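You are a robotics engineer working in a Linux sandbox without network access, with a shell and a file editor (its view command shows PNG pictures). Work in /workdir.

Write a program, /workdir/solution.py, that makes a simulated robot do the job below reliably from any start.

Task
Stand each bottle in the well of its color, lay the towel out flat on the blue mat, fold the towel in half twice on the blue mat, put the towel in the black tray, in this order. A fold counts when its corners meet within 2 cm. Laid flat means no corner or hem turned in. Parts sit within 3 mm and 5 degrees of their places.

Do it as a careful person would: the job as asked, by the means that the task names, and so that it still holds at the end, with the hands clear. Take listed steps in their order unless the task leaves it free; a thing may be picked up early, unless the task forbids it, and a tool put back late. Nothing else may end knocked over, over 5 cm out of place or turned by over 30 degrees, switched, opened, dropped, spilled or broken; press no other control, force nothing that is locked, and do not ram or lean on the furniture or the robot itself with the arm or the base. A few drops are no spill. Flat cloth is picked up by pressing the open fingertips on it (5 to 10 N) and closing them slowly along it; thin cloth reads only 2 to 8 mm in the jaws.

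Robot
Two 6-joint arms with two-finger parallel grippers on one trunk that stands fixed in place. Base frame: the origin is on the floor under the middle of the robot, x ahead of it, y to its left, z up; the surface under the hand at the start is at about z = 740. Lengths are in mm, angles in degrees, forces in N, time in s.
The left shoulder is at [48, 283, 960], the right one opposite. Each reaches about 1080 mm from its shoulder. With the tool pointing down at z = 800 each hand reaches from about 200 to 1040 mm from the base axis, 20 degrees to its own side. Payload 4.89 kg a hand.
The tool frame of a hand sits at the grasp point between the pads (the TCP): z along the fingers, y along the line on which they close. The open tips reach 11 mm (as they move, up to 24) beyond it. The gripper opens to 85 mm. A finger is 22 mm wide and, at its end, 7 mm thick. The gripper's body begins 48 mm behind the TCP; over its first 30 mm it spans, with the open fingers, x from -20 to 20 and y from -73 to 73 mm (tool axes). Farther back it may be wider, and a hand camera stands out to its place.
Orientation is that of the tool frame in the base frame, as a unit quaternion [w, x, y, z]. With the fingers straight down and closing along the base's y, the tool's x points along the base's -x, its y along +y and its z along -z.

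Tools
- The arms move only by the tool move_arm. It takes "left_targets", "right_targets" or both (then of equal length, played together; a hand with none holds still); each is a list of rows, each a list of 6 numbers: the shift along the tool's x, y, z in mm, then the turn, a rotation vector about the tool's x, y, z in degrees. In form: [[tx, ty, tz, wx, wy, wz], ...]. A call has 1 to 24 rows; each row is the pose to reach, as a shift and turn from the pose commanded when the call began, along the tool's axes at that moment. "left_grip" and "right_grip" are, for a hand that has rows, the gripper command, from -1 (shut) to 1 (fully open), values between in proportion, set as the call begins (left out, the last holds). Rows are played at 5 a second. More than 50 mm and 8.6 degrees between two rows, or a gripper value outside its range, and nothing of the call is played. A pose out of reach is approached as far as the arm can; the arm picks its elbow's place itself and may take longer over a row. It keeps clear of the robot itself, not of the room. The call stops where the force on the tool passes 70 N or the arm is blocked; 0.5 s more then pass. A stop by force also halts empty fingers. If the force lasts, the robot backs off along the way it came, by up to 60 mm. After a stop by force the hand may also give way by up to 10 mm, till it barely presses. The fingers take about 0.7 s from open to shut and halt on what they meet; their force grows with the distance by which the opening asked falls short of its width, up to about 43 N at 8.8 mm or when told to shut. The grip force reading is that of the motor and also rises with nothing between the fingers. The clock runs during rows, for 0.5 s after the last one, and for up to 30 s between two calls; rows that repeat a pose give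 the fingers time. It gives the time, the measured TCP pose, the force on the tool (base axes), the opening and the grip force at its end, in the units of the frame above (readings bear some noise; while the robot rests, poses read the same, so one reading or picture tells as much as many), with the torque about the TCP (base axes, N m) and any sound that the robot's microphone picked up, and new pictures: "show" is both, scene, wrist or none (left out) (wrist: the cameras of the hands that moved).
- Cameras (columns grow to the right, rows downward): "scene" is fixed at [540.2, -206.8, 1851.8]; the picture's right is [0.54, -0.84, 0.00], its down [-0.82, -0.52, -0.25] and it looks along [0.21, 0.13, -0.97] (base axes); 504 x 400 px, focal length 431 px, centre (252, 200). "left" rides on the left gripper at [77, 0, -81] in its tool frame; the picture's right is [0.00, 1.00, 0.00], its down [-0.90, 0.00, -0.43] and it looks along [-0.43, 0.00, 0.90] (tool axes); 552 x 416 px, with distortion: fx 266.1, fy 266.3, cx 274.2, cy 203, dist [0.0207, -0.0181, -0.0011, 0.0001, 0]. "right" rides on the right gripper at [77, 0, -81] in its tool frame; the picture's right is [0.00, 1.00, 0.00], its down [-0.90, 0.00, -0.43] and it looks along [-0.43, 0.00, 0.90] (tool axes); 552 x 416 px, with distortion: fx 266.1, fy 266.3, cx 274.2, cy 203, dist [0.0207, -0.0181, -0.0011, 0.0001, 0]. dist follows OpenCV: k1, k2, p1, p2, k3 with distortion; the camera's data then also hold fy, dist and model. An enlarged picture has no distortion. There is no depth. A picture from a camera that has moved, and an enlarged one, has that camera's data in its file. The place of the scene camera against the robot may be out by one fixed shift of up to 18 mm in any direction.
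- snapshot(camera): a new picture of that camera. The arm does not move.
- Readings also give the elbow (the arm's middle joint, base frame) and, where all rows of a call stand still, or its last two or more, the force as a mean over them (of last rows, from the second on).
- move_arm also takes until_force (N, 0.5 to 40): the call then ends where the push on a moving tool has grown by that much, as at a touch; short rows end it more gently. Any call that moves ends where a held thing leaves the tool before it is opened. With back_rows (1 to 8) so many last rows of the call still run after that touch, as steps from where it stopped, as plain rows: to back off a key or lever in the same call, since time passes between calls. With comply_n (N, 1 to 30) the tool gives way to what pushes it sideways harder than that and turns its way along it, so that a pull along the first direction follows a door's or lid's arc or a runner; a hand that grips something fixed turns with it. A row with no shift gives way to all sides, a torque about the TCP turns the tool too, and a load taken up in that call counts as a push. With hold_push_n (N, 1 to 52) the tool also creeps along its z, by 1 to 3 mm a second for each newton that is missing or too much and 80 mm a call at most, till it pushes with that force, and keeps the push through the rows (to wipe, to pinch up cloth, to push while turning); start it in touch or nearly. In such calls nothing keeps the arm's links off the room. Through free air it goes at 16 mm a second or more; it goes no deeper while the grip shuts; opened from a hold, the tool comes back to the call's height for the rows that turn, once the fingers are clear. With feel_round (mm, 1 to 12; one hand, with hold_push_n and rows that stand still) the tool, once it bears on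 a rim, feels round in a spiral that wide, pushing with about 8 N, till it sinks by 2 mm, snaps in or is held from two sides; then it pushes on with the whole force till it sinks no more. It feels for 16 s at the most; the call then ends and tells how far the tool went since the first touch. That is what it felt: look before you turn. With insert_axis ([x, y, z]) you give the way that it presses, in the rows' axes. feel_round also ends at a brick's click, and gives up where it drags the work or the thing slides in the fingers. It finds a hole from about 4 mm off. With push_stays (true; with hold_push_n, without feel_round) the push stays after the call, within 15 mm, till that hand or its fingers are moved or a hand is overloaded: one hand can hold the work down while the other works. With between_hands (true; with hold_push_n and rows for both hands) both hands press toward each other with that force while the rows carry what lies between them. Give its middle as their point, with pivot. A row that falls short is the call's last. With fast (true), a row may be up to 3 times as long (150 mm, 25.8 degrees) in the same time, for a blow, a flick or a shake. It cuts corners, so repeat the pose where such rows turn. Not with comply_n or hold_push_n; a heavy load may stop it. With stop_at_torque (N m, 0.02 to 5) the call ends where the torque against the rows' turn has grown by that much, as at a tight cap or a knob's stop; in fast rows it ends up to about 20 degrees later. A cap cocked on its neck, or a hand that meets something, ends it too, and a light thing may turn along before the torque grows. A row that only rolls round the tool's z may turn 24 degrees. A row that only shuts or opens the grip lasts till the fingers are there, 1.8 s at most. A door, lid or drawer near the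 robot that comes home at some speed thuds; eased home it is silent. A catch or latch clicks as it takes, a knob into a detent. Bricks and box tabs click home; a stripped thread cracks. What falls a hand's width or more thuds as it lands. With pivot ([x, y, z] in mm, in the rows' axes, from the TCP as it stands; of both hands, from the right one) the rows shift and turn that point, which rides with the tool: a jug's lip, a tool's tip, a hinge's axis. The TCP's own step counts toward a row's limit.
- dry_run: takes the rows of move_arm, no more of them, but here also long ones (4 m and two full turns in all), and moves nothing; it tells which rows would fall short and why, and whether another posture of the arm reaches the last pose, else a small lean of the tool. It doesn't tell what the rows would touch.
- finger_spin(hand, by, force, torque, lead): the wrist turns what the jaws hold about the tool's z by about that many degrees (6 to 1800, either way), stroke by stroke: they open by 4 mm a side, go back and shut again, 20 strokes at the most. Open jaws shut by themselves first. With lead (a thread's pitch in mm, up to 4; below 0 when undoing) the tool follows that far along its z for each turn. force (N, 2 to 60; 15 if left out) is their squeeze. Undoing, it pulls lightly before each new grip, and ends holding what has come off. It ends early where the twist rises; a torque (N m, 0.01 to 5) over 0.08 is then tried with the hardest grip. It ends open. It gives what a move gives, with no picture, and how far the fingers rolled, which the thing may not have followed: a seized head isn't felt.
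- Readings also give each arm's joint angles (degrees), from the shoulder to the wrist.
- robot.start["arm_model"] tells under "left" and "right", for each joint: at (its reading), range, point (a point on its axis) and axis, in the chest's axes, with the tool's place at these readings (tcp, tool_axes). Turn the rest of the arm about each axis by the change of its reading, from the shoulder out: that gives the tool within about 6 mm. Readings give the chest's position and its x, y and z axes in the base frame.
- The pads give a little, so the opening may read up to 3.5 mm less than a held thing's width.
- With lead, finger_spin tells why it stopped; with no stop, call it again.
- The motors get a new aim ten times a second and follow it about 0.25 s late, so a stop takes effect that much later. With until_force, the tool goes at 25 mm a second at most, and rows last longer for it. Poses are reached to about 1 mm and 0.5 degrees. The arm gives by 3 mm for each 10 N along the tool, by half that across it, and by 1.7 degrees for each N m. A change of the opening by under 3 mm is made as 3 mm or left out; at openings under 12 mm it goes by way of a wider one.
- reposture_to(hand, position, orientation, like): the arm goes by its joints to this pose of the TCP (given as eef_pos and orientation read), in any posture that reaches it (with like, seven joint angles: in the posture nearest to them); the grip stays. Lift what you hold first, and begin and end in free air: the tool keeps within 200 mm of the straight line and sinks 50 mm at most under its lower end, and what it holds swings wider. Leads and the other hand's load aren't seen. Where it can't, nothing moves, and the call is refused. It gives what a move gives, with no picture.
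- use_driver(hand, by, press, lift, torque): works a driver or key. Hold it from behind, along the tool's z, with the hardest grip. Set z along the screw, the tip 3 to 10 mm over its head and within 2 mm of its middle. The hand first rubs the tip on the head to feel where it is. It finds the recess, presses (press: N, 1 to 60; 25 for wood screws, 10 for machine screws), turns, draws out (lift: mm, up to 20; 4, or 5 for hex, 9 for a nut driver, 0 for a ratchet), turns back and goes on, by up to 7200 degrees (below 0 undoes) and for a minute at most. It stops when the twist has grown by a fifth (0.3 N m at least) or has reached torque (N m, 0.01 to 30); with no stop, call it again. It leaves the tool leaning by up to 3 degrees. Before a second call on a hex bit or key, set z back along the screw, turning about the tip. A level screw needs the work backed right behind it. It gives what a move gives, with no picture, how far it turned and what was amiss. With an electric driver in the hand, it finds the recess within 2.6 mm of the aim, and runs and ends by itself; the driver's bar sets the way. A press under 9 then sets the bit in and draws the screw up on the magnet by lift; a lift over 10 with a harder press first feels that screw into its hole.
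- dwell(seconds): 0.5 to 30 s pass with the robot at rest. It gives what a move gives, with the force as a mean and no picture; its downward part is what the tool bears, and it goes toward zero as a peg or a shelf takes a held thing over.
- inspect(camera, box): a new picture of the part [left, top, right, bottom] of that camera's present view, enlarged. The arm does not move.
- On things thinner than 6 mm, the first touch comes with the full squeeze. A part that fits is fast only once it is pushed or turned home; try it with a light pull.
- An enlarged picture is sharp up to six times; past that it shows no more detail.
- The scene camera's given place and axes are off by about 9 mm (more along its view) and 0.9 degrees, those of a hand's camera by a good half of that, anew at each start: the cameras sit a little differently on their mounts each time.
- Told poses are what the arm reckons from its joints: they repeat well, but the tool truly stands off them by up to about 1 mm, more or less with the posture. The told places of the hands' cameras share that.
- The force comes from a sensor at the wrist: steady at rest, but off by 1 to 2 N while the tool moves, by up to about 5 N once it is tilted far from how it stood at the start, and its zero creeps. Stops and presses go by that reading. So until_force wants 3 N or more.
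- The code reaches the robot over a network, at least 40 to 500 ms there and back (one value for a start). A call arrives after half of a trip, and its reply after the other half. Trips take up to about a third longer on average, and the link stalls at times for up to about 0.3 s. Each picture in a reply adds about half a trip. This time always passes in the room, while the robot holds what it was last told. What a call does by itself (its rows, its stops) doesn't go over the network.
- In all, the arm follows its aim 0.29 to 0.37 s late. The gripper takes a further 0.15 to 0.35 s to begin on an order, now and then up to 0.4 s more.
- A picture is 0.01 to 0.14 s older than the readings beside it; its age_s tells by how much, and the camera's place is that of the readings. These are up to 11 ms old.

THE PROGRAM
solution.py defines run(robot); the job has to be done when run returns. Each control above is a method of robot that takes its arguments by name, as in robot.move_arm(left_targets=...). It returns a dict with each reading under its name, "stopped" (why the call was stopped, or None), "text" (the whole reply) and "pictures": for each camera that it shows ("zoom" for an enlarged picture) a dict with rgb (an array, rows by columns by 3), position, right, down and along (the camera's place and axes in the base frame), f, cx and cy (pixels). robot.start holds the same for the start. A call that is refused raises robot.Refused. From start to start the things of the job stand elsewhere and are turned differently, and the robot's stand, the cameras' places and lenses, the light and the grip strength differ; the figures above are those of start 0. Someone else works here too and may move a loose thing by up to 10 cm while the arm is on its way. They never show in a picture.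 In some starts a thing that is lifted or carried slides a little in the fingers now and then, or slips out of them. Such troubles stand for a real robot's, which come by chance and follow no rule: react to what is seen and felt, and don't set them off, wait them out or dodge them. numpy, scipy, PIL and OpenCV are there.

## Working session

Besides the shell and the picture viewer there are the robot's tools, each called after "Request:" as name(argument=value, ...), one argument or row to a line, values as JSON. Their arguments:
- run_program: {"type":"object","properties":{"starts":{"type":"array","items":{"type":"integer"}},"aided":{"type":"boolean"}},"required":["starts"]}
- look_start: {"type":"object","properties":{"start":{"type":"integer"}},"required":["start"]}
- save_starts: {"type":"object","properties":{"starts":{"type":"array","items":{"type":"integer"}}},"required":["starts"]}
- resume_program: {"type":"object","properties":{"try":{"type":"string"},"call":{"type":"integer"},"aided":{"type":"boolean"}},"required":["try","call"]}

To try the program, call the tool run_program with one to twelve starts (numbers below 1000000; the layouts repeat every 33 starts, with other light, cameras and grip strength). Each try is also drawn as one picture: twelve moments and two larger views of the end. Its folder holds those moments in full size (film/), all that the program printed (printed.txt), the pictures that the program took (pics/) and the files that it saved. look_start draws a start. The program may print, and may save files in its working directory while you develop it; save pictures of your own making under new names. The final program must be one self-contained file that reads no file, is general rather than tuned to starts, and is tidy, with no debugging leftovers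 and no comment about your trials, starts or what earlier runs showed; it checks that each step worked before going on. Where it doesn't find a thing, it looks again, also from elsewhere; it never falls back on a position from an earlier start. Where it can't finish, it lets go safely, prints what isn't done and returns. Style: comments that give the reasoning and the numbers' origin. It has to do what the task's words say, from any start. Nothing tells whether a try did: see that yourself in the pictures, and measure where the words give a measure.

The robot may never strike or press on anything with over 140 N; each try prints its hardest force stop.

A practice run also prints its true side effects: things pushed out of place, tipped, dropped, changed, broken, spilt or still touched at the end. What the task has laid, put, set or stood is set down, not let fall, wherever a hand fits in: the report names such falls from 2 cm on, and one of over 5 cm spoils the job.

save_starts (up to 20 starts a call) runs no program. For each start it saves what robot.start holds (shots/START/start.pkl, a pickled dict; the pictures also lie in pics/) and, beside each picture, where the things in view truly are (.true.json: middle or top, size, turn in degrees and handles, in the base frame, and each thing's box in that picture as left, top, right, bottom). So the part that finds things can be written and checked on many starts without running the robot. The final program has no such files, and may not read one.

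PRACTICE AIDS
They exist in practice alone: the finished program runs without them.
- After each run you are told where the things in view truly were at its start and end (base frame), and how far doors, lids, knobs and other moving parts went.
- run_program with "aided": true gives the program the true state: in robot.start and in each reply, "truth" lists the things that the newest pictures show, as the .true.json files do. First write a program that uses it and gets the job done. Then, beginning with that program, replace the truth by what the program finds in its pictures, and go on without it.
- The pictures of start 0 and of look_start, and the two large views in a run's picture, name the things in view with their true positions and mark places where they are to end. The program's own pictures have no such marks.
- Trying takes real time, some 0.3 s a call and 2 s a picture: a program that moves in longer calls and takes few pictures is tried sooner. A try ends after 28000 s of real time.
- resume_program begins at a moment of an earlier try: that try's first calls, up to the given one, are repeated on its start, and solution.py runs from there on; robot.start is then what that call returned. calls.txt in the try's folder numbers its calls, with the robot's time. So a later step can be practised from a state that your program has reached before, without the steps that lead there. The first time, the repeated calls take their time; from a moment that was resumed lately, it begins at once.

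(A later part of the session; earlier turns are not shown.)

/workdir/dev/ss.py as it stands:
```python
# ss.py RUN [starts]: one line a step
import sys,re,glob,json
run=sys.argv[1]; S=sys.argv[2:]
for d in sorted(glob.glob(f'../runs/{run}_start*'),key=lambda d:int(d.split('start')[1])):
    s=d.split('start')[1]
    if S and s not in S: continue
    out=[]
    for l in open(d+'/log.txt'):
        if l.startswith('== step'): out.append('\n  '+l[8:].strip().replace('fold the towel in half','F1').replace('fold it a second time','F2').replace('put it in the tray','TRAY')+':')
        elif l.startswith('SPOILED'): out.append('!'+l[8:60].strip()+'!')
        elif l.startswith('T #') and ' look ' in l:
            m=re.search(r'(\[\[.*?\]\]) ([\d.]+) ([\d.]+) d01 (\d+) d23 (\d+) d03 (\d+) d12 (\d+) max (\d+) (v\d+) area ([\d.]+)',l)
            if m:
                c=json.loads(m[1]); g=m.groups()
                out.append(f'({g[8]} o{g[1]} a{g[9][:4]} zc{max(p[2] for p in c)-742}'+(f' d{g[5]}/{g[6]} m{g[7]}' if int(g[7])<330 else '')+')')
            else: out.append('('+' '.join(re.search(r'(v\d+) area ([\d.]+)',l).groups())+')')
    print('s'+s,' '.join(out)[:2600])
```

Request:
run_program(
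  starts=[3,5,9,10,12,14,17,19,33,40,41,49],
  aided=true,
)

```text
start 3: the program ran to its end; ended at 834 s after 334 calls; force stops 0; side effects: none; picture: runs/089_start3/film.png
truly, at the start (base frame, mm): color wheel caddy middle [710.0, -389.0, 758.0], turned -174.0 degrees; white squeeze bottle middle [932.0, 129.0, 798.0], turned -58.0 degrees; red squeeze bottle middle [789.0, -11.0, 798.0], turned 36.0 degrees; orange squeeze bottle middle [715.0, -142.0, 798.0], turned 64.0 degrees; yellow squeeze bottle middle [794.0, -77.0, 798.0], turned 123.0 degrees; green squeeze bottle middle [928.0, 43.0, 798.0], turned 68.0 degrees; blue squeeze bottle middle [794.0, 66.0, 798.0], turned -152.0 degrees; purple squeeze bottle middle [652.0, -159.0, 798.0], turned -11.0 degrees; towel middle [890.0, 364.0, 759.0], its own corners [[856.0, 343.0, 751.0], [952.0, 255.0, 756.0], [1015.0, 427.0, 758.0], [798.0, 493.0, 741.0]], 30% lying open; blue mat top [815.0, -15.0, 742.0], turned -90.0 degrees; linen tray top [956.0, -417.0, 744.0], turned -98.0 degrees
truly, at the end (base frame, mm): color wheel caddy middle [710.0, -389.0, 758.0], turned -174.0 degrees; white squeeze bottle middle [711.0, -389.0, 804.0], turned -58.0 degrees; red squeeze bottle middle [689.0, -439.0, 804.0], turned 91.0 degrees; orange squeeze bottle middle [656.0, -396.0, 804.0], turned 79.0 degrees; yellow squeeze bottle middle [678.0, -345.0, 804.0], turned 168.0 degrees; green squeeze bottle middle [732.0, -338.0, 804.0], turned 53.0 degrees; blue squeeze bottle middle [764.0, -384.0, 804.0], turned -147.0 degrees; purple squeeze bottle middle [742.0, -434.0, 804.0], turned -31.0 degrees; towel middle [969.0, -422.0, 749.0], its own corners [[944.0, -309.0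, 745.0], [938.0, -311.0, 749.0], [932.0, -307.0, 747.0], [942.0, -307.0, 746.0]], 26% lying open; blue mat top [815.0, -15.0, 742.0], turned -90.0 degrees; linen tray top [956.0, -417.0, 744.0], turned -98.0 degrees
All done.

start 5: the program ran to its end; ended at 541 s after 193 calls; force stops 0; side effects: none; picture: runs/089_start5/film.png
truly, at the start (base frame, mm): color wheel caddy middle [695.0, -408.0, 758.0], turned -2.0 degrees; white squeeze bottle middle [820.0, -8.0, 798.0], turned 113.0 degrees; red squeeze bottle middle [689.0, -5.0, 798.0], turned 55.0 degrees; orange squeeze bottle middle [919.0, 44.0, 798.0], turned 146.0 degrees; yellow squeeze bottle middle [777.0, -130.0, 798.0], turned -28.0 degrees; green squeeze bottle middle [698.0, -209.0, 798.0], turned -144.0 degrees; blue squeeze bottle middle [895.0, -192.0, 798.0], turned -36.0 degrees; purple squeeze bottle middle [766.0, 95.0, 798.0], turned 118.0 degrees; towel middle [831.0, 358.0, 758.0], its own corners [[804.0, 334.0, 741.0], [924.0, 279.0, 760.0], [873.0, 384.0, 762.0], [700.0, 447.0, 741.0]], 30% lying open; blue mat top [815.0, -15.0, 742.0], turned -90.0 degrees; linen tray top [938.0, -395.0, 744.0], turned -94.0 degrees
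truly, at the end (base frame, mm): color wheel caddy middle [695.0, -408.0, 758.0], turned -2.0 degrees; white squeeze bottle middle [696.0, -408.0, 804.0], turned 114.0 degrees; red squeeze bottle middle [725.0, -361.0, 804.0], turned 110.0 degrees; orange squeeze bottle middle [751.0, -410.0, 804.0], turned 146.0 degrees; yellow squeeze bottle middle [721.0, -458.0, 804.0], turned -58.0 degrees; green squeeze bottle middle [665.0, -454.0, 804.0], turned -154.0 degrees; blue squeeze bottle middle [640.0, -407.0, 804.0], turned -31.0 degrees; purple squeeze bottle middle [670.0, -359.0, 804.0], turned 68.0 degrees; towel middle [955.0, -394.0, 749.0], its own corners [[920.0, -283.0, 746.0], [919.0, -283.0, 748.0], [923.0, -285.0, 751.0], [922.0, -281.0, 745.0]], 25% lying open; blue mat top [815.0, -15.0, 742.0], turned -90.0 degrees; linen tray top [938.0, -395.0, 744.0], turned -94.0 degrees
All done.

start 9: the program ran to its end; ended at 634 s after 224 calls; force stops 0; side effects: none; picture: runs/089_start9/film.png
truly, at the start (base frame, mm): color wheel caddy middle [721.0, -391.0, 758.0], turned -92.0 degrees; white squeeze bottle middle [831.0, -99.0, 798.0], turned 65.0 degrees; red squeeze bottle middle [638.0, -69.0, 798.0], turned 61.0 degrees; orange squeeze bottle middle [720.0, -184.0, 798.0], turned 61.0 degrees; yellow squeeze bottle middle [852.0, 0.0, 798.0], turned -179.0 degrees; green squeeze bottle middle [693.0, 76.0, 798.0], turned -117.0 degrees; blue squeeze bottle middle [775.0, 137.0, 798.0], turned -41.0 degrees; purple squeeze bottle middle [713.0, -97.0, 798.0], turned 95.0 degrees; towel middle [777.0, 366.0, 761.0], its own corners [[734.0, 341.0, 741.0], [851.0, 258.0, 759.0], [852.0, 363.0, 744.0], [698.0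, 460.0, 741.0]], 25% lying open; blue mat top [815.0, -15.0, 742.0], turned -90.0 degrees; linen tray top [932.0, -390.0, 744.0], turned -90.0 degrees; black tray middle [932.0, -390.0, 752.0], turned -90.0 degrees
truly, at the end (base frame, mm): color wheel caddy middle [721.0, -391.0, 758.0], turned -92.0 degrees; white squeeze bottle middle [721.0, -390.0, 804.0], turned 65.0 degrees; red squeeze bottle middle [768.0, -421.0, 804.0], turned 51.0 degrees; orange squeeze bottle middle [719.0, -445.0, 804.0], turned -4.0 degrees; yellow squeeze bottle middle [672.0, -417.0, 804.0], turned -179.0 degrees; green squeeze bottle middle [673.0, -363.0, 804.0], turned -120.0 degrees; blue squeeze bottle middle [723.0, -337.0, 804.0], turned -111.0 degrees; purple squeeze bottle middle [769.0, -364.0, 804.0], turned 120.0 degrees; towel middle [951.0, -394.0, 749.0], its own corners [[910.0, -284.0, 747.0], [910.0, -284.0, 749.0], [911.0, -288.0, 750.0], [914.0, -284.0, 745.0]], 25% lying open; blue mat top [815.0, -15.0, 742.0], turned -90.0 degrees; linen tray top [932.0, -390.0, 744.0], turned -90.0 degrees
All done.

start 10: the program ran to its end; ended at 498 s after 197 calls; force stops 0; side effects: none; picture: runs/089_start10/film.png
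truly, at the start (base frame, mm): color wheel caddy middle [697.0, -379.0, 758.0], turned -12.0 degrees; white squeeze bottle middle [735.0, -35.0, 798.0], turned -141.0 degrees; red squeeze bottle middle [655.0, -185.0, 798.0], turned 75.0 degrees; orange squeeze bottle middle [669.0, 60.0, 798.0], turned -150.0 degrees; yellow squeeze bottle middle [822.0, 56.0, 798.0], turned -75.0 degrees; green squeeze bottle middle [934.0, 105.0, 798.0], turned -31.0 degrees; blue squeeze bottle middle [632.0, -15.0, 798.0], turned 62.0 degrees; purple squeeze bottle middle [921.0, -139.0, 798.0], turned 57.0 degrees; towel middle [752.0, 317.0, 762.0], its own corners [[711.0, 265.0, 747.0], [834.0, 234.0, 763.0], [795.0, 325.0, 767.0], [633.0, 419.0, 741.0]], 26% lying open; blue mat top [815.0, -15.0, 742.0], turned -90.0 degrees; linen tray top [944.0, -391.0, 744.0], turned -87.0 degrees
truly, at the end (base frame, mm): color wheel caddy middle [697.0, -379.0, 758.0], turned -12.0 degrees; white squeeze bottle middle [698.0, -378.0, 804.0], turned -141.0 degrees; red squeeze bottle middle [735.0, -338.0, 804.0], turned 130.0 degrees; orange squeeze bottle middle [752.0, -391.0, 804.0], turned -149.0 degrees; yellow squeeze bottle middle [714.0, -432.0, 804.0], turned -20.0 degrees; green squeeze bottle middle [660.0, -419.0, 804.0], turned 0.0 degrees; blue squeeze bottle middle [643.0, -367.0, 804.0], turned 62.0 degrees; purple squeeze bottle middle [680.0, -325.0, 804.0], turned 7.0 degrees; towel middle [956.0, -398.0, 749.0], its own corners [[909.0, -292.0, 747.0], [902.0, -293.0, 747.0], [906.0, -296.0, 750.0], [909.0, -289.0, 745.0]], 26% lying open; blue mat top [815.0, -15.0, 742.0], turned -90.0 degrees; linen tray top [944.0, -391.0, 744.0], turned -87.0 degrees
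All done.

start 12: the program ran to its end; ended at 884 s after 351 calls; force stops 0; side effects: none; picture: runs/089_start12/film.png
truly, at the start (base frame, mm): color wheel caddy middle [693.0, -364.0, 758.0], turned 13.0 degrees; white squeeze bottle middle [786.0, 2.0, 798.0], turned 166.0 degrees; red squeeze bottle middle [925.0, 39.0, 798.0], turned 22.0 degrees; orange squeeze bottle middle [830.0, -162.0, 798.0], turned 179.0 degrees; yellow squeeze bottle middle [913.0, -148.0, 798.0], turned 59.0 degrees; green squeeze bottle middle [679.0, 35.0, 798.0], turned 78.0 degrees; blue squeeze bottle middle [773.0, -81.0, 798.0], turned 124.0 degrees; purple squeeze bottle middle [910.0, -52.0, 798.0], turned -178.0 degrees; towel middle [826.0, 359.0, 760.0], its own corners [[809.0, 337.0, 753.0], [912.0, 256.0, 758.0], [873.0, 362.0, 758.0], [728.0, 466.0, 741.0]], 27% lying open; blue mat top [815.0, -15.0, 742.0], turned -90.0 degrees; linen tray top [925.0, -398.0, 744.0], turned -96.0 degrees; black tray middle [925.0, -398.0, 752.0], turned -96.0 degrees
truly, at the end (base frame, mm): color wheel caddy middle [693.0, -364.0, 758.0], turned 13.0 degrees; white squeeze bottle middle [694.0, -364.0, 804.0], turned 166.0 degrees; red squeeze bottle middle [709.0, -311.0, 804.0], turned 92.0 degrees; orange squeeze bottle middle [747.0, -351.0, 804.0], turned -161.0 degrees; yellow squeeze bottle middle [731.0, -404.0, 804.0], turned 59.0 degrees; green squeeze bottle middle [677.0, -416.0, 804.0], turned 128.0 degrees; blue squeeze bottle middle [640.0, -376.0, 804.0], turned 134.0 degrees; purple squeeze bottle middle [656.0, -323.0, 804.0], turned 147.0 degrees; towel middle [935.0, -399.0, 749.0], its own corners [[908.0, -286.0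, 745.0], [900.0, -293.0, 757.0], [896.0, -285.0, 752.0], [905.0, -286.0, 749.0]], 26% lying open; blue mat top [815.0, -15.0, 742.0], turned -90.0 degrees; linen tray top [925.0, -398.0, 744.0], turned -96.0 degrees
All done.

start 14: the program ran to its end; ended at 1220 s after 422 calls; force stops 0; side effects: drop towel is still touched; picture: runs/089_start14/film.png
truly, at the start (base frame, mm): color wheel caddy middle [689.0, -474.0, 758.0], turned -166.0 degrees; white squeeze bottle middle [723.0, -126.0, 798.0], turned 82.0 degrees; red squeeze bottle middle [816.0, -82.0, 798.0], turned 84.0 degrees; orange squeeze bottle middle [903.0, -241.0, 798.0], turned 149.0 degrees; yellow squeeze bottle middle [656.0, -122.0, 798.0], turned -30.0 degrees; green squeeze bottle middle [851.0, 34.0, 798.0], turned -95.0 degrees; blue squeeze bottle middle [921.0, -143.0, 798.0], turned -15.0 degrees; purple squeeze bottle middle [831.0, -209.0, 798.0], turned -106.0 degrees; towel middle [795.0, 295.0, 759.0], its own corners [[750.0, 248.0, 741.0], [902.0, 270.0, 744.0], [862.0, 337.0, 757.0], [661.0, 341.0, 741.0]], 27% lying open; blue mat top [815.0, -65.0, 742.0], turned -90.0 degrees; linen tray top [920.0, -434.0, 744.0], turned -87.0 degrees
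truly, at the end (base frame, mm): color wheel caddy middle [689.0, -474.0, 758.0], turned -166.0 degrees; white squeeze bottle middle [689.0, -474.0, 804.0], turned 82.0 degrees; red squeeze bottle middle [674.0, -527.0, 804.0], turned 21.0 degrees; orange squeeze bottle middle [635.0, -488.0, 804.0], turned 179.0 degrees; yellow squeeze bottle middle [650.0, -435.0, 804.0], turned -45.0 degrees; green squeeze bottle middle [704.0, -422.0, 804.0], turned -85.0 degrees; blue squeeze bottle middle [743.0, -460.0, 804.0], turned -161.0 degrees; purple squeeze bottle middle [728.0, -513.0, 804.0], turned -121.0 degrees; towel middle [603.0, -75.0, 752.0], its own corners [[557.0, 144.0, 748.0], [677.0, -56.0, 743.0], [776.0, -207.0, 746.0], [572.0, -246.0, 745.0]], 38% lying open; blue mat top [815.0, -65.0, 742.0], turned -90.0 degrees; linen tray top [920.0, -434.0, 744.0], turned -87.0 degrees; black tray middle [920.0, -434.0, 752.0], turned -87.0 degrees
dev stop

start 17: the program ran to its end; ended at 635 s after 215 calls; force stops 0; side effects: none; picture: runs/089_start17/film.png
truly, at the start (base frame, mm): color wheel caddy middle [695.0, -392.0, 758.0], turned -23.0 degrees; white squeeze bottle middle [915.0, -127.0, 798.0], turned 56.0 degrees; red squeeze bottle middle [843.0, -162.0, 798.0], turned 163.0 degrees; orange squeeze bottle middle [738.0, -174.0, 798.0], turned -5.0 degrees; yellow squeeze bottle middle [726.0, -99.0, 798.0], turned 71.0 degrees; green squeeze bottle middle [708.0, 15.0, 798.0], turned -91.0 degrees; blue squeeze bottle middle [845.0, -31.0, 798.0], turned -145.0 degrees; purple squeeze bottle middle [912.0, 8.0, 798.0], turned 52.0 degrees; towel middle [866.0, 349.0, 761.0], its own corners [[833.0, 316.0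, 751.0], [944.0, 248.0, 758.0], [915.0, 345.0, 758.0], [773.0, 458.0, 741.0]], 27% lying open; blue mat top [815.0, -15.0, 742.0], turned -90.0 degrees; linen tray top [950.0, -397.0, 744.0], turned -89.0 degrees; black tray middle [950.0, -397.0, 752.0], turned -89.0 degrees
truly, at the end (base frame, mm): color wheel caddy middle [695.0, -392.0, 758.0], turned -23.0 degrees; white squeeze bottle middle [695.0, -392.0, 804.0], turned 56.0 degrees; red squeeze bottle middle [739.0, -359.0, 804.0], turned -152.0 degrees; orange squeeze bottle middle [745.0, -412.0, 804.0], turned -5.0 degrees; yellow squeeze bottle middle [702.0, -447.0, 804.0], turned 87.0 degrees; green squeeze bottle middle [651.0, -425.0, 804.0], turned -111.0 degrees; blue squeeze bottle middle [644.0, -371.0, 804.0], turned -148.0 degrees; purple squeeze bottle middle [688.0, -339.0, 804.0], turned 2.0 degrees; towel middle [961.0, -395.0, 749.0], its own corners [[919.0, -286.0, 753.0], [920.0, -286.0, 747.0], [917.0, -287.0, 751.0], [916.0, -288.0, 753.0]], 25% lying open; blue mat top [815.0, -15.0, 742.0], turned -90.0 degrees; linen tray top [950.0, -397.0, 744.0], turned -89.0 degrees
All done.

start 19: the program ran to its end; ended at 502 s after 202 calls; force stops 0; side effects: none; picture: runs/089_start19/film.png
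truly, at the start (base frame, mm): color wheel caddy middle [705.0, -307.0, 758.0], turned -74.0 degrees; white squeeze bottle middle [918.0, -87.0, 798.0], turned -140.0 degrees; red squeeze bottle middle [850.0, 42.0, 798.0], turned -138.0 degrees; orange squeeze bottle middle [732.0, -39.0, 798.0], turned -175.0 degrees; yellow squeeze bottle middle [747.0, 73.0, 798.0], turned 115.0 degrees; green squeeze bottle middle [852.0, -63.0, 798.0], turned 176.0 degrees; blue squeeze bottle middle [721.0, 137.0, 798.0], turned 103.0 degrees; purple squeeze bottle middle [923.0, 118.0, 798.0], turned -42.0 degrees; towel middle [880.0, 448.0, 760.0], its own corners [[848.0, 442.0, 741.0], [930.0, 346.0, 756.0], [942.0, 442.0, 768.0], [789.0, 550.0, 742.0]], 25% lying open; blue mat top [815.0, 85.0, 742.0], turned -90.0 degrees; linen tray top [931.0, -310.0, 744.0], turned -89.0 degrees
truly, at the end (base frame, mm): color wheel caddy middle [705.0, -307.0, 758.0], turned -74.0 degrees; white squeeze bottle middle [705.0, -307.0, 804.0], turned -140.0 degrees; red squeeze bottle middle [759.0, -321.0, 804.0], turned 42.0 degrees; orange squeeze bottle middle [720.0, -360.0, 804.0], turned 130.0 degrees; yellow squeeze bottle middle [665.0, -347.0, 804.0], turned 115.0 degrees; green squeeze bottle middle [652.0, -293.0, 804.0], turned 141.0 degrees; blue squeeze bottle middle [690.0, -255.0, 804.0], turned 43.0 degrees; purple squeeze bottle middle [743.0, -269.0, 804.0], turned 3.0 degrees; towel middle [948.0, -310.0, 749.0], its own corners [[910.0, -201.0, 747.0], [904.0, -201.0, 748.0], [905.0, -204.0, 751.0], [911.0, -198.0, 745.0]], 25% lying open; blue mat top [815.0, 85.0, 742.0], turned -90.0 degrees; linen tray top [931.0, -310.0, 744.0], turned -89.0 degrees
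All done.

start 33: the program ran to its end; ended at 763 s after 294 calls; force stops 0; side effects: none; picture: runs/089_start33/film.png
truly, at the start (base frame, mm): color wheel caddy middle [679.0, -420.0, 758.0], turned 174.0 degrees; white squeeze bottle middle [763.0, 25.0, 798.0], turned 161.0 degrees; red squeeze bottle middle [891.0, -103.0, 798.0], turned -124.0 degrees; orange squeeze bottle middle [690.0, -121.0, 798.0], turned 110.0 degrees; yellow squeeze bottle middle [929.0, 96.0, 798.0], turned 71.0 degrees; green squeeze bottle middle [799.0, 85.0, 798.0], turned 108.0 degrees; blue squeeze bottle middle [785.0, -202.0, 798.0], turned -51.0 degrees; purple squeeze bottle middle [769.0, -78.0, 798.0], turned 33.0 degrees; towel middle [829.0, 377.0, 761.0], its own corners [[791.0, 335.0, 741.0], [929.0, 346.0, 754.0], [869.0, 404.0, 753.0], [686.0, 426.0, 741.0]], 27% lying open; blue mat top [815.0, -15.0, 742.0], turned -90.0 degrees; linen tray top [910.0, -429.0, 744.0], turned -101.0 degrees
truly, at the end (base frame, mm): color wheel caddy middle [679.0, -420.0, 758.0], turned 174.0 degrees; white squeeze bottle middle [679.0, -419.0, 804.0], turned 161.0 degrees; red squeeze bottle middle [647.0, -465.0, 804.0], turned -65.0 degrees; orange squeeze bottle middle [625.0, -415.0, 804.0], turned 110.0 degrees; yellow squeeze bottle middle [656.0, -369.0, 804.0], turned 36.0 degrees; green squeeze bottle middle [711.0, -375.0, 804.0], turned 88.0 degrees; blue squeeze bottle middle [733.0, -426.0, 804.0], turned -51.0 degrees; purple squeeze bottle middle [701.0, -471.0, 804.0], turned -15.0 degrees; towel middle [920.0, -431.0, 749.0], its own corners [[892.0, -321.0, 757.0], [901.0, -338.0, 747.0], [891.0, -321.0, 754.0], [889.0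, -319.0, 757.0]], 26% lying open; blue mat top [815.0, -15.0, 742.0], turned -90.0 degrees; linen tray top [910.0, -429.0, 744.0], turned -101.0 degrees
All done.

start 40: the program ran to its end; ended at 642 s after 249 calls; force stops 0; side effects: none; picture: runs/089_start40/film.png
truly, at the start (base frame, mm): color wheel caddy middle [698.0, -274.0, 758.0], turned 5.0 degrees; white squeeze bottle middle [829.0, -21.0, 798.0], turned -14.0 degrees; red squeeze bottle middle [792.0, 219.0, 798.0], turned -25.0 degrees; orange squeeze bottle middle [881.0, 89.0, 798.0], turned -19.0 degrees; yellow squeeze bottle middle [742.0, -77.0, 798.0], turned 162.0 degrees; green squeeze bottle middle [715.0, 33.0, 798.0], turned -51.0 degrees; blue squeeze bottle middle [897.0, -123.0, 798.0], turned -82.0 degrees; purple squeeze bottle middle [898.0, 180.0, 798.0], turned 145.0 degrees; towel middle [839.0, 439.0, 760.0], its own corners [[813.0, 428.0, 741.0], [897.0, 342.0, 753.0], [871.0, 454.0, 755.0], [743.0, 556.0, 741.0]], 27% lying open; blue mat top [815.0, 35.0, 742.0], turned -90.0 degrees; linen tray top [928.0, -374.0, 744.0], turned -80.0 degrees
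truly, at the end (base frame, mm): color wheel caddy middle [698.0, -274.0, 758.0], turned 5.0 degrees; white squeeze bottle middle [698.0, -274.0, 804.0], turned -14.0 degrees; red squeeze bottle middle [721.0, -224.0, 804.0], turned -129.0 degrees; orange squeeze bottle middle [754.0, -269.0, 804.0], turned -12.0 degrees; yellow squeeze bottle middle [729.0, -318.0, 804.0], turned 127.0 degrees; green squeeze bottle middle [674.0, -323.0, 804.0], turned -66.0 degrees; blue squeeze bottle middle [643.0, -277.0, 804.0], turned -81.0 degrees; purple squeeze bottle middle [666.0, -229.0, 804.0], turned 95.0 degrees; towel middle [940.0, -375.0, 748.0], its own corners [[877.0, -279.0, 750.0], [877.0, -275.0, 745.0], [874.0, -277.0, 746.0], [874.0, -279.0, 748.0]], 26% lying open; blue mat top [815.0, 35.0, 742.0], turned -90.0 degrees; linen tray top [928.0, -374.0, 744.0], turned -80.0 degrees
All done.

start 41: the program ran to its end; ended at 595 s after 207 calls; force stops 0; side effects: none; picture: runs/089_start41/film.png
truly, at the start (base frame, mm): color wheel caddy middle [691.0, -313.0, 758.0], turned 72.0 degrees; white squeeze bottle middle [777.0, 51.0, 798.0], turned -9.0 degrees; red squeeze bottle middle [745.0, -78.0, 798.0], turned 143.0 degrees; orange squeeze bottle middle [740.0, -11.0, 798.0], turned -87.0 degrees; yellow squeeze bottle middle [810.0, -13.0, 798.0], turned 105.0 degrees; green squeeze bottle middle [704.0, 158.0, 798.0], turned 130.0 degrees; blue squeeze bottle middle [938.0, -6.0, 798.0], turned -38.0 degrees; purple squeeze bottle middle [859.0, -101.0, 798.0], turned 75.0 degrees; towel middle [764.0, 382.0, 762.0], its own corners [[719.0, 348.0, 741.0], [842.0, 291.0, 761.0], [876.0, 458.0, 741.0], [688.0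, 483.0, 741.0]], 27% lying open; blue mat top [815.0, 35.0, 742.0], turned -90.0 degrees; linen tray top [944.0, -333.0, 744.0], turned -88.0 degrees
truly, at the end (base frame, mm): color wheel caddy middle [691.0, -313.0, 758.0], turned 72.0 degrees; white squeeze bottle middle [691.0, -313.0, 804.0], turned -9.0 degrees; red squeeze bottle middle [654.0, -273.0, 804.0], turned 118.0 degrees; orange squeeze bottle middle [707.0, -259.0, 804.0], turned -45.0 degrees; yellow squeeze bottle middle [743.0, -300.0, 804.0], turned 105.0 degrees; green squeeze bottle middle [727.0, -353.0, 804.0], turned 110.0 degrees; blue squeeze bottle middle [674.0, -366.0, 804.0], turned 42.0 degrees; purple squeeze bottle middle [637.0, -325.0, 804.0], turned 94.0 degrees; towel middle [961.0, -340.0, 749.0], its own corners [[913.0, -232.0, 747.0], [912.0, -234.0, 748.0], [913.0, -237.0, 750.0], [921.0, -230.0, 746.0]], 26% lying open; blue mat top [815.0, 35.0, 742.0], turned -90.0 degrees; linen tray top [944.0, -333.0, 744.0], turned -88.0 degrees
All done.

start 49: the program ran to its end; ended at 1208 s after 450 calls; force stops 0; side effects: drop towel is still touched; picture: runs/089_start49/film.png
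truly, at the start (base frame, mm): color wheel caddy middle [729.0, -442.0, 758.0], turned -90.0 degrees; white squeeze bottle middle [996.0, -112.0, 798.0], turned 75.0 degrees; red squeeze bottle middle [828.0, -176.0, 798.0], turned -143.0 degrees; orange squeeze bottle middle [994.0, -16.0, 798.0], turned 44.0 degrees; yellow squeeze bottle middle [826.0, -254.0, 798.0], turned -26.0 degrees; green squeeze bottle middle [866.0, -10.0, 798.0], turned 103.0 degrees; blue squeeze bottle middle [736.0, -224.0, 798.0], turned 85.0 degrees; purple squeeze bottle middle [801.0, -33.0, 798.0], turned -113.0 degrees; towel middle [834.0, 264.0, 761.0], its own corners [[810.0, 246.0, 741.0], [941.0, 220.0, 749.0], [877.0, 280.0, 756.0], [722.0, 354.0, 741.0]], 28% lying open; blue mat top [865.0, -115.0, 742.0], turned -90.0 degrees; linen tray top [939.0, -528.0, 744.0], turned -90.0 degrees
truly, at the end (base frame, mm): color wheel caddy middle [729.0, -442.0, 758.0], turned -90.0 degrees; white squeeze bottle middle [729.0, -443.0, 804.0], turned 84.0 degrees; red squeeze bottle middle [776.0, -470.0, 804.0], turned -143.0 degrees; orange squeeze bottle middle [728.0, -496.0, 804.0], turned -6.0 degrees; yellow squeeze bottle middle [681.0, -468.0, 804.0], turned -27.0 degrees; purple squeeze bottle middle [777.0, -414.0, 804.0], turned -87.0 degrees; towel middle [823.0, 146.0, 754.0], its own corners [[852.0, 164.0, 741.0], [809.0, 372.0, 748.0], [777.0, 6.0, 743.0], [919.0, -57.0, 743.0]], 44% lying open; blue mat top [865.0, -115.0, 742.0], turned -90.0 degrees; linen tray top [939.0, -528.0, 744.0], turned -90.0 degrees; leaflet middle [1205.0, -104.0, 873.0], turned -86.0 degrees
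dev stop
```

```bash
cd /workdir/dev; python3 ss.py 089 | cut -c1-190
```

```text
s3 (v40 o0.3 a0.30 zc16 d161/183 m284) 
  open #89: (v43 o0.36 a0.34 zc16) (v46 o0.37 a0.35 zc48) (v50 o0.36 a0.35 zc65) (v53 o0.34 a0.33 zc9) (v56 o0.52 a0.46 zc27) (v59 o0.36 a0.23 zc43) !the towel does not lie open! (v61 o0.33 
  open #183: (v64 o0.52 a0.51 zc1) (v67 o0.48 a0.48 zc10) (v70 o0.55 a0.58 zc12) (v73 o0.76 a0.63 zc10) (v75 o0.72 a0.63 zc4) 
  draw #245: (v79 o0.98 a0.98 zc5) 
  turn back #256: (v82 o0.99 a0.98 zc5) 
  F1 #266: !the towel has been moved! (v85 o0.99 a0.98 zc5) 
  F1 #270: !the towel has been moved! (v88 o0.99 a0.98 zc5) 
  F1 #274: (v92 o0.52 a0.46 zc6 d6/7 m301) 
  F2 #294: (v97 o0.27 a0.25 zc5 d4/10 m10) 
  TRAY #311: (v102 o0.26 a0.26 zc7 d3/7 m12)
s5 (v38 o0.3 a0.30 zc20 d154/117 m281) 
  open #78: (v41 o0.46 a0.45 zc4) (v44 o0.51 a0.46 zc1) (v47 o0.84 a0.71 zc14) (v49 o0.78 a0.71 zc1) 
  draw #124: (v53 o1.0 a1.00 zc1) 
  F1 #132: (v57 o0.51 a0.47 zc2 d4/4 m298) 
  F2 #152: (v62 o0.25 a0.24 zc7 d2/3 m7) 
  TRAY #169: (v67 o0.25 a0.26 zc9 d3/5 m7)
s9 (v44 o0.25 a0.24 zc17 d124/106 m254) 
  open #78: (v47 o0.4 a0.41 zc18) (v50 o0.38 a0.41 zc10) (v53 o0.41 a0.43 zc29) (v56 o0.5 a0.47 zc9) (v59 o0.83 a0.67 zc8) (v61 o0.78 a0.69 zc8) 
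  draw #155: (v65 o1.0 a1.00 zc3) 
  F1 #163: (v69 o0.52 a0.47 zc6 d4/5 m297) 
  F2 #183: (v74 o0.26 a0.24 zc6 d5/6 m7) 
  TRAY #200: (v79 o0.25 a0.26 zc8 d4/4 m7)
s10 (v38 o0.26 a0.26 zc25 d173/99 m274) 
  open #79: (v41 o0.48 a0.47 zc14) (v44 o0.51 a0.46 zc6) (v47 o0.83 a0.71 zc10) (v49 o0.77 a0.70 zc6) 
  draw #127: (v53 o1.0 a1.00 zc3) 
  F1 #135: (v57 o0.52 a0.47 zc7 d6/4 m297) 
  F2 #155: (v62 o0.26 a0.24 zc6 d3/6 m9) 
  TRAY #172: (v67 o0.26 a0.26 zc8 d4/6 m9)
s12 (v42 o0.27 a0.26 zc16 d153/113 m280) 
  open #89: (v45 o0.39 a0.39 zc35 d185/319 m319) (v48 o0.29 a0.28 zc23) (v51 o0.35 a0.35 zc12) (v54 o0.35 a0.35 zc38 d304/313 m316) (v57 o0.33 a0.32 zc34) !the fingers closed on nothing! (v6
  lay #177: !stopped in row 3 (right hand): the held thing left t! (v64 o0.38 a0.35 zc28) 
  open #192: (v67 o0.29 a0.28 zc40 d183/277 m312) (v70 o0.28 a0.27 zc37) (v73 o0.39 a0.37 zc47) (v76 o0.41 a0.40 zc19) (v79 o0.46 a0.52 zc29) (v82 o0.84 a0.72 zc34) (v84 o0.8 a0.71 zc23) 
  draw #282: (v88 o1.0 a1.00 zc22) 
  F1 #290: (v92 o0.52 a0.47 zc6 d6/10 m299) 
  F2 #310: (v97 o0.26 a0.24 zc15 d4/12 m16) 
  TRAY #327: (v102 o0.26 a0.26 zc15 d5/10 m16)
s14 (v60 o0.27 a0.26 zc15 d129/79 m251) 
  open #104: (v63 o0.37 a0.37 zc3) (v66 o0.43 a0.43 zc20) (v69 o0.28 a0.26 zc52) (v72 o0.42 a0.42 zc25) (v75 o0.45 a0.40 zc36) (v79 o0.48 a0.32 zc13) !the towel does not lie open! (v81 o0.43
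  open #200: (v84 o0.43 a0.42 zc24) (v87 o0.43 a0.43 zc15) (v90 o0.44 a0.43 zc16) (v93 o0.59 a0.51 zc13) (v97 o0.6 a0.45 zc14) !the towel does not lie open! (v99 o0.37 a0.34 zc21) 
  open #278: !the fingers closed on nothing! (v102 o0.37 a0.34 zc18) 
  open #290: (v105 o0.33 a0.31 zc14) (v108 o0.46 a0.39 zc14) (v111 o0.56 a0.49 zc19) !no free corner shows! (v113 o0.58 a0.57 zc35) 
  open #334: !stopped in row 16 (left hand): the held thing left t! (v116 o0.49 a0.47 zc15) 
  open #351: (v119 o0.44 a0.42 zc6) (v122 o0.34 a0.31 zc20) (v125 o0.39 a0.37 zc27) (v128 o0.42 a0.38 zc37)
s17 (v47 o0.27 a0.26 zc16 d154/101 m271) 
  open #86: (v50 o0.37 a0.36 zc26) (v53 o0.43 a0.42 zc16) (v56 o0.55 a0.47 zc5) (v59 o0.82 a0.68 zc8) (v61 o0.78 a0.69 zc6) 
  draw #146: (v65 o1.0 a0.99 zc5) 
  F1 #154: (v69 o0.51 a0.46 zc7 d5/6 m298) 
  F2 #174: (v74 o0.27 a0.25 zc9 d2/5 m7) 
  TRAY #191: (v79 o0.25 a0.27 zc11 d4/5 m7)
s19 (v38 o0.25 a0.24 zc26 d123/97 m248) 
  open #86: (v41 o0.47 a0.59 zc9) (v44 o0.49 a0.48 zc3) (v47 o0.83 a0.68 zc11) (v49 o0.77 a0.68 zc2) 
  draw #131: (v53 o1.0 a0.99 zc1) 
  F1 #140: (v57 o0.52 a0.46 zc3 d2/9 m297) 
  F2 #161: (v62 o0.25 a0.24 zc7 d2/7 m13) 
  TRAY #178: (v67 o0.25 a0.26 zc9 d4/4 m10)
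s33 (v38 o0.27 a0.27 zc12 d139/83 m256) 
  open #83: (v41 o0.43 a0.43 zc41) (v44 o0.39 a0.36 zc6) (v47 o0.38 a0.36 zc4) (v50 o0.36 a0.33 zc12) (v53 o0.49 a0.40 zc29) (v56 o0.82 a0.69 zc13) (v58 o0.77 a0.69 zc8) 
  draw #174: (v62 o1.0 a0.98 zc9) 
  turn back #182: (v65 o0.98 a0.98 zc9) 
  draw #192: (v69 o0.97 a0.97 zc7) 
  draw #200: (v73 o0.97 a0.96 zc7) 
  lay #208: (v77 o0.86 a0.72 zc8) (v79 o0.79 a0.72 zc8) 
  draw #226: (v83 o1.0 a1.00 zc7) 
  F1 #234: (v87 o0.52 a0.46 zc11 d2/21 m296) 
  F2 #254: (v92 o0.26 a0.25 zc13 d3/23 m25) 
  TRAY #271: (v97 o0.26 a0.27 zc15 d4/21 m25)
s40 (v63 o0.27 a0.27 zc13 d146/115 m264) 
  open #116: (v66 o0.44 a0.43 zc19) (v69 o0.49 a0.48 zc3) (v72 o0.48 a0.44 zc6) (v75 o0.82 a0.69 zc6) (v77 o0.76 a0.68 zc4) 
  draw #178: (v81 o0.99 a0.99 zc7) 
  F1 #187: (v85 o0.5 a0.46 zc10 d8/9 m300) 
  F2 #207: (v90 o0.26 a0.25 zc6 d3/5 m8) 
  TRAY #224: (v95 o0.26 a0.26 zc8 d4/4 m6)
s41 (v52 o0.27 a0.26 zc19 d139/172 m247) 
  open #92: (v55 o0.38 a0.35 zc8) (v58 o0.53 a0.50 zc13) (v61 o0.83 a0.69 zc10) (v63 o0.78 a0.69 zc1) 
  draw #139: (v67 o1.0 a1.00 zc4) 
  F1 #147: (v71 o0.52 a0.46 zc4 d6/7 m302) 
  F2 #167: (v76 o0.26 a0.24 zc6 d8/6 m14) 
  TRAY #184: (v81 o0.26 a0.27 zc8 d8/4 m11)
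s49 (v48 o0.28 a0.28 zc14 d139/88 m257) 
  open #100: (v51 o0.27 a0.24 zc28 d128/131 m256) !the fingers closed on nothing! (v55 o0.28 a0.27 zc25 d127/127 m251) 
  open #129: (v58 o0.37 a0.36 zc4 d167/114 m321) (v61 o0.44 a0.41 zc3) (v64 o0.4 a0.38 zc1) (v67 o0.57 a0.57 zc7) (v70 o0.46 a0.43 zc4) (v73 o0.84 a0.71 zc10) (v75 o0.8 a0.71 zc1) 
  draw #221: (v79 o0.98 a0.97 zc15) 
  F1 #229: (v83 o0.52 a0.46 zc6 d8/5 m296) 
  F2 #249: (v88 o0.27 a0.25 zc7 d4/3 m8) 
  TRAY #266: (v93 o0.25 a0.27 zc9 d4/2 m7) (v96 o0.25 a0.29 zc9 d4/2 m7) 
  open #297: (v101 o0.2 a0.18 zc4 d25/17 m168) 
  open #312: (v104 o0.21 a0.19 zc32 d67/57 m280) (v107 o0.29 a0.27 zc36 d140/35 m170) (v110 o0.47 a0.47 zc16) (v113 o0.37 a0.33 zc21) (v116 o0.66 a0.53 zc13) !the towel does not lie open! (v
  open #391: (v121 o0.35 a0.33 zc6) !the fingers closed on nothing! (v125 o0.36 a0.33 zc4) 
  open #421: (v128 o0.37 a0.34 zc12 d142/89 m279) (v131 o0.44 a0.43 zc6)
```

```bash
cd /workdir/dev; wc -l parts/*; cat parts/85_tray.py; cat parts/90_run.py
```

```text
     7 parts/00_head.py
   111 parts/05_dev.py
   334 parts/10_vision.py
   214 parts/20_motion.py
   119 parts/30_bottle_vision.py
   161 parts/35_cloth_vision.py
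   245 parts/40_bench.py
   265 parts/50_bottles.py
   249 parts/60_cloth.py
   171 parts/70_spread.py
    90 parts/75_hem.py
   167 parts/80_fold.py
   106 parts/85_tray.py
    91 parts/90_run.py
  2330 total
# ---------------------------------------------------------------- step 4: into the tray

class Packer:
    """Hung from one hand, the folded towel would droop and its layers fan out, and the left hand does
    not reach the tray. So it is towed like a sledge, by the corner where both folds meet. That is the
    towel's own middle: all layers are pulled alike, and the swept-back sides ride up over the rim.
    A towed sheet swings about a point behind the grip, as a trailer does about its axle, and the
    way is planned for that point."""

    INSET, DEPTH = 20.0, 18.0   # of the grip from the first fold and from the second
    WIDTH = DEPTH + 8
    SLOPE, PUSH = 10.0, 5.0     # the outer finger bears on the mat while the inner one rests on four layers
    TRAIL, LOW = 140.0, 35.0    # from the axle to the grip, and the grip's height, on the mat
    RADIUS = 60.0               # in a tighter turn the inner side rolls under
    # In the tray (across: away from the robot; along: toward the mat). Towed by a corner, the towel
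    # is 236 mm broad: its far side ends up just inside the rim, and its near side passes the caddy.
    AXLE, LAST_GRIP = np.array([-30.0, 68.0]), np.array([50.0, -86.0])

    def __init__(self, cloth):
        self.cloth, self.bench, self.body = cloth, cloth.bench, cloth.body

    def run(self, outline):
        self.bench.check_tray(self.body.view("scene"))
        self.run_in(self.turn_round(self.grip(outline)))

    def grip(self, outline):
        """Gathers up the corner. The hand follows its closing fingers so that the inner one stays
        put, or that would drag the top layer along. Returns the heading from the middle to the grip."""
        pose, _ = outline.box()
        inward = polar(pose[2])
        first_fold = outline.side_at(pose[:2] - 40 * inward, left_of(inward), 20)
        edge = outline.side_at(first_fold - self.INSET * left_of(inward), -inward, 12)
        axes = tool_axes(pose[2] + 90, self.SLOPE, pose[2])
        middle = at_height(edge + (self.DEPTH - self.WIDTH / 2) * inward, MAT_Z + 1 + (self.WIDTH / 2 + 7) * abs(axes[2, 1]))
        grip = Pose(middle - tip_reach(self.WIDTH) * axes[:, 2], axes)
        if self.cloth.fits("right", grip, self.WIDTH) < 5:
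            raise Spoiled("the folded towel is out of reach")
        self.cloth.approach({"right": grip}, self.WIDTH)
        self.cloth.confirm("right", [edge - 60 * left_of(inward), first_fold])
        self.cloth.touch({"right": grip}, self.PUSH)
        self.cloth.holding.add("right")
        start = self.body.pose("right")
        for opening in np.linspace(self.WIDTH, 0, 4)[1:]:
            aim = start.shifted(at_height(inward * (self.WIDTH - max(opening, 4)) / 2, 0.0))
            self.body.move({"right": aim.raised_to(self.body.pose("right").point[2])}, rest=1,
                           widths={"right": opening}, hold_push_n=self.PUSH)
        self.cloth.carry({"right": self.body.pose("right").shifted(10 * UP)}, step=6, rest=1)
        peek(self.body, f"scooped w{self.body.width('right')}")  #DEV
        return heading(self.body.pose("right").tip[:2] - pose[:2]) % 360

    def tow(self, direction, way, trail):
        """Leads the axle, `trail` behind the grip and now heading in `direction`, along a way of
        (point, heading, height of the grip over the table). The hand leans only as reach wants it."""
        arm, path = self.body.arms["right"], []
        for axle, new, z in way:
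            tip = at_height(axle + trail * polar(new), TABLE_Z + z)
            axes = rotation((new - direction) * UP) @ self.body.pose("right").axes
            outward = at_height(-left_of(unit((tip - arm.base)[:2])), 0.0)
            poses = [Pose.with_tip(tip, rotation(outward * lean) @ axes) for lean in range(0, 62, 2)]
            pose = next((pose for pose in poses if arm.reaches(pose)), arm.nearest(poses[-1]))
            if self.bench.clearance(pose.point + hand_points(5) @ pose.axes.T) < 3:
                raise Spoiled("there is no room to tow the towel")
            path.append(pose)
        self.cloth.carry({"right": path}, step=13, rest=1)

    def in_tray(self, point):
        x, y, turn = self.bench.poses["tray"]
        return placed(point, np.array([x, y, wrap(turn, 180)]))

    def turn_round(self, direction):
        """The corner points away from the tray, and the caddy bars the short way round. So the towel goes
        straight on and then clockwise round the mat's middle, till it heads for the tray."""
        centre = self.body.pose("right").tip[:2] - self.TRAIL * polar(direction) - self.RADIUS * left_of(polar(direction))
        centre += max((self.cloth.mat[0] - centre[0]) / polar(direction)[0], 0.0) * polar(direction)
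        ahead = self.in_tray(self.AXLE) - centre
        last = heading(ahead) - np.degrees(np.arcsin(self.RADIUS / np.linalg.norm(ahead))) + 4
        self.tow(direction, [(centre + self.RADIUS * left_of(polar(angle)), angle, self.LOW)
                             for angle in np.linspace(direction, last, 17)], self.TRAIL)
        peek(self.body, "turned")  #DEV
        return last

    def run_in(self, direction):
        """Up over the rim, and a last swing about the axle, which lays the towel square."""
        trail = dist(self.AXLE, self.LAST_GRIP)     # longer than before, as the rim lifts the front
        start = self.body.pose("right").tip[:2] - trail * polar(direction)
        self.bench.check_tray(self.body.view("scene"))
        axle, last_grip = self.in_tray(self.AXLE), self.in_tray(self.LAST_GRIP)
        run = heading(axle - start)
        log("direction", direction, run, heading(last_grip - axle), start, axle)  #DEV
        way = [(axle - rest * polar(run), run, z) for rest, z in
               ((min(330, 0.8 * dist(start, axle)), self.LOW), (250, 62), (110, 62), (0, 45))]
        way += [(axle, run + share * (heading(last_grip - axle) - run), z) for share, z in
                ((0.25, 45), (0.5, 45), (0.7, 41), (0.85, 31), (1, 18))]
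        self.tow(direction, way, trail)
        snap(self.body, "right", "in the tray")  #DEV
        self.cloth.release(["right"], polar(wrap(self.bench.poses["tray"][2], 180)), self.WIDTH)

    def is_done(self):
        """It lies within the rim and is about as large as before: no layer has slid out or flapped open."""
        tray = self.bench.poses["tray"]
        view = self.bench.look_from({"right": (tray[0] + 10, tray[1], 960, 0)})["right"]
        outline = self.cloth.outline(view, tray[:2], 220, z=TRAY_FLOOR_Z + 10)
        noted(outline)  #DEV
        log("inside", outline and [round(self.bench.inside("tray", TRAY_SIZE, outline.points, m).mean(), 2) for m in (0, 8, 16)])  #DEV
        return bool(outline and 0.19 < outline.area / TOWEL_SIZE.prod() < 0.29
                    and self.bench.inside("tray", TRAY_SIZE, outline.points, 8).mean() > 0.9)
# ---------------------------------------------------------------- the whole job

class TowelJob:
    """Looks at the towel before every move and does the next step only if the last one shows as
    done. Whatever goes wrong, it starts over by laying the towel flat."""

    ROUNDS = 70

    def __init__(self, bench):
        self.cloth = cloth = Cloth(bench)
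        self.spreader, self.smoother, self.packer = Spreader(cloth), Smoother(cloth), Packer(cloth)
        first, second = FirstFold(cloth), SecondFold(cloth)
        # Each step: its name, what the towel has to look like before it, and its move.
        self.steps = [("fold the towel in half", self.smoother.is_flat, first.run),
                      ("fold it a second time", first.is_done, second.run),
                      ("put it in the tray", second.is_done, self.packer.run)]
        self.next = 0       # the step that is due if the last move has worked
        self.undone = ["lay the towel flat"] + [name for name, _, _ in self.steps]
        self.moves = []     # names of all moves begun

    def run(self):
        for _ in range(self.ROUNDS):
            try:
                if self.next == len(self.steps) and self.packer.is_done():
                    self.undone = []
                    return
                self.advance(self.cloth.look())
            except Spoiled as trouble:
                log("SPOILED", trouble)  #DEV
                if self.cloth.holding:
                    self.next = 0
                    self.cloth.put_down()
        raise GiveUp("too many tries")

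    def repeats(self, name, times):
        return self.moves[-times:] == [name] * times

    def advance(self, outline):
        names = [name for name, _, _ in self.steps]
        for index in sorted({self.next % len(self.steps), 0}, reverse=True):
            name, is_ready, move = self.steps[index]
            if is_ready(outline) and not self.repeats(name, 3):
                self.next, self.undone, then = index, names[index:], index + 1
                break
        else:
            name, move = self.remedy(outline)
            self.next, self.undone, then = 0, ["lay the towel flat"] + names, 0
        log("== step", name, f"#{_CALLS[0]}")  #DEV
        STEP_HOOK(self)  #DEV
        self.moves.append(name)
        move(outline)
        self.next = then

    def remedy(self, outline):
        """The mildest way to get the towel flat that its state allows, unless that has just failed twice."""
        if self.smoother.wants_drawing(outline) and not self.repeats("draw", 2):
            return "draw", self.smoother.draw_onto_mat
        if self.smoother.turned_corners(outline) and not self.repeats("turn back", 2):
            return "turn back", self.smoother.turn_back
        since = list(itertools.takewhile(lambda name: name in ("draw", "turn back", "lay"), reversed(self.moves)))
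        if since.count("lay") < 2 and not self.spreader.twisted and self.spreader.long_hem(outline):
            return "lay", self.spreader.lay_again
        return "open", self.spreader.open_heap


def finish_safely(bench, job):
    """Lets down whatever is held and takes the hands out of the way, as far as the robot allows."""
    for step in (job.cloth.put_down, bench.park):
        try:
            step()
        except bench.body.robot.Refused as refusal:
            print("A last move was refused:", refusal)


def run(robot):
    robot = Spy(robot)  #DEV
    bench = Bench(Body(robot))
    sorter, job = BottleSorter(bench), TowelJob(bench)
    try:
        bench.survey()
        sorter.run()
        dump_bench(bench)  #DEV
        log("== bottles done", bench.astray(), f"#{_CALLS[0]}")  #DEV
        job.run()
        log("== all done", f"#{_CALLS[0]}")  #DEV
        sorter.run()
    except (GiveUp, robot.Refused) as trouble:
        print("Giving up:", trouble)
    finish_safely(bench, job)
    missing = [f"stand the {COLOR_NAMES[color]} bottle in its well" for color in bench.astray()] + job.undone
    print("Not done: " + "; ".join(missing) if missing else "All done.")
```

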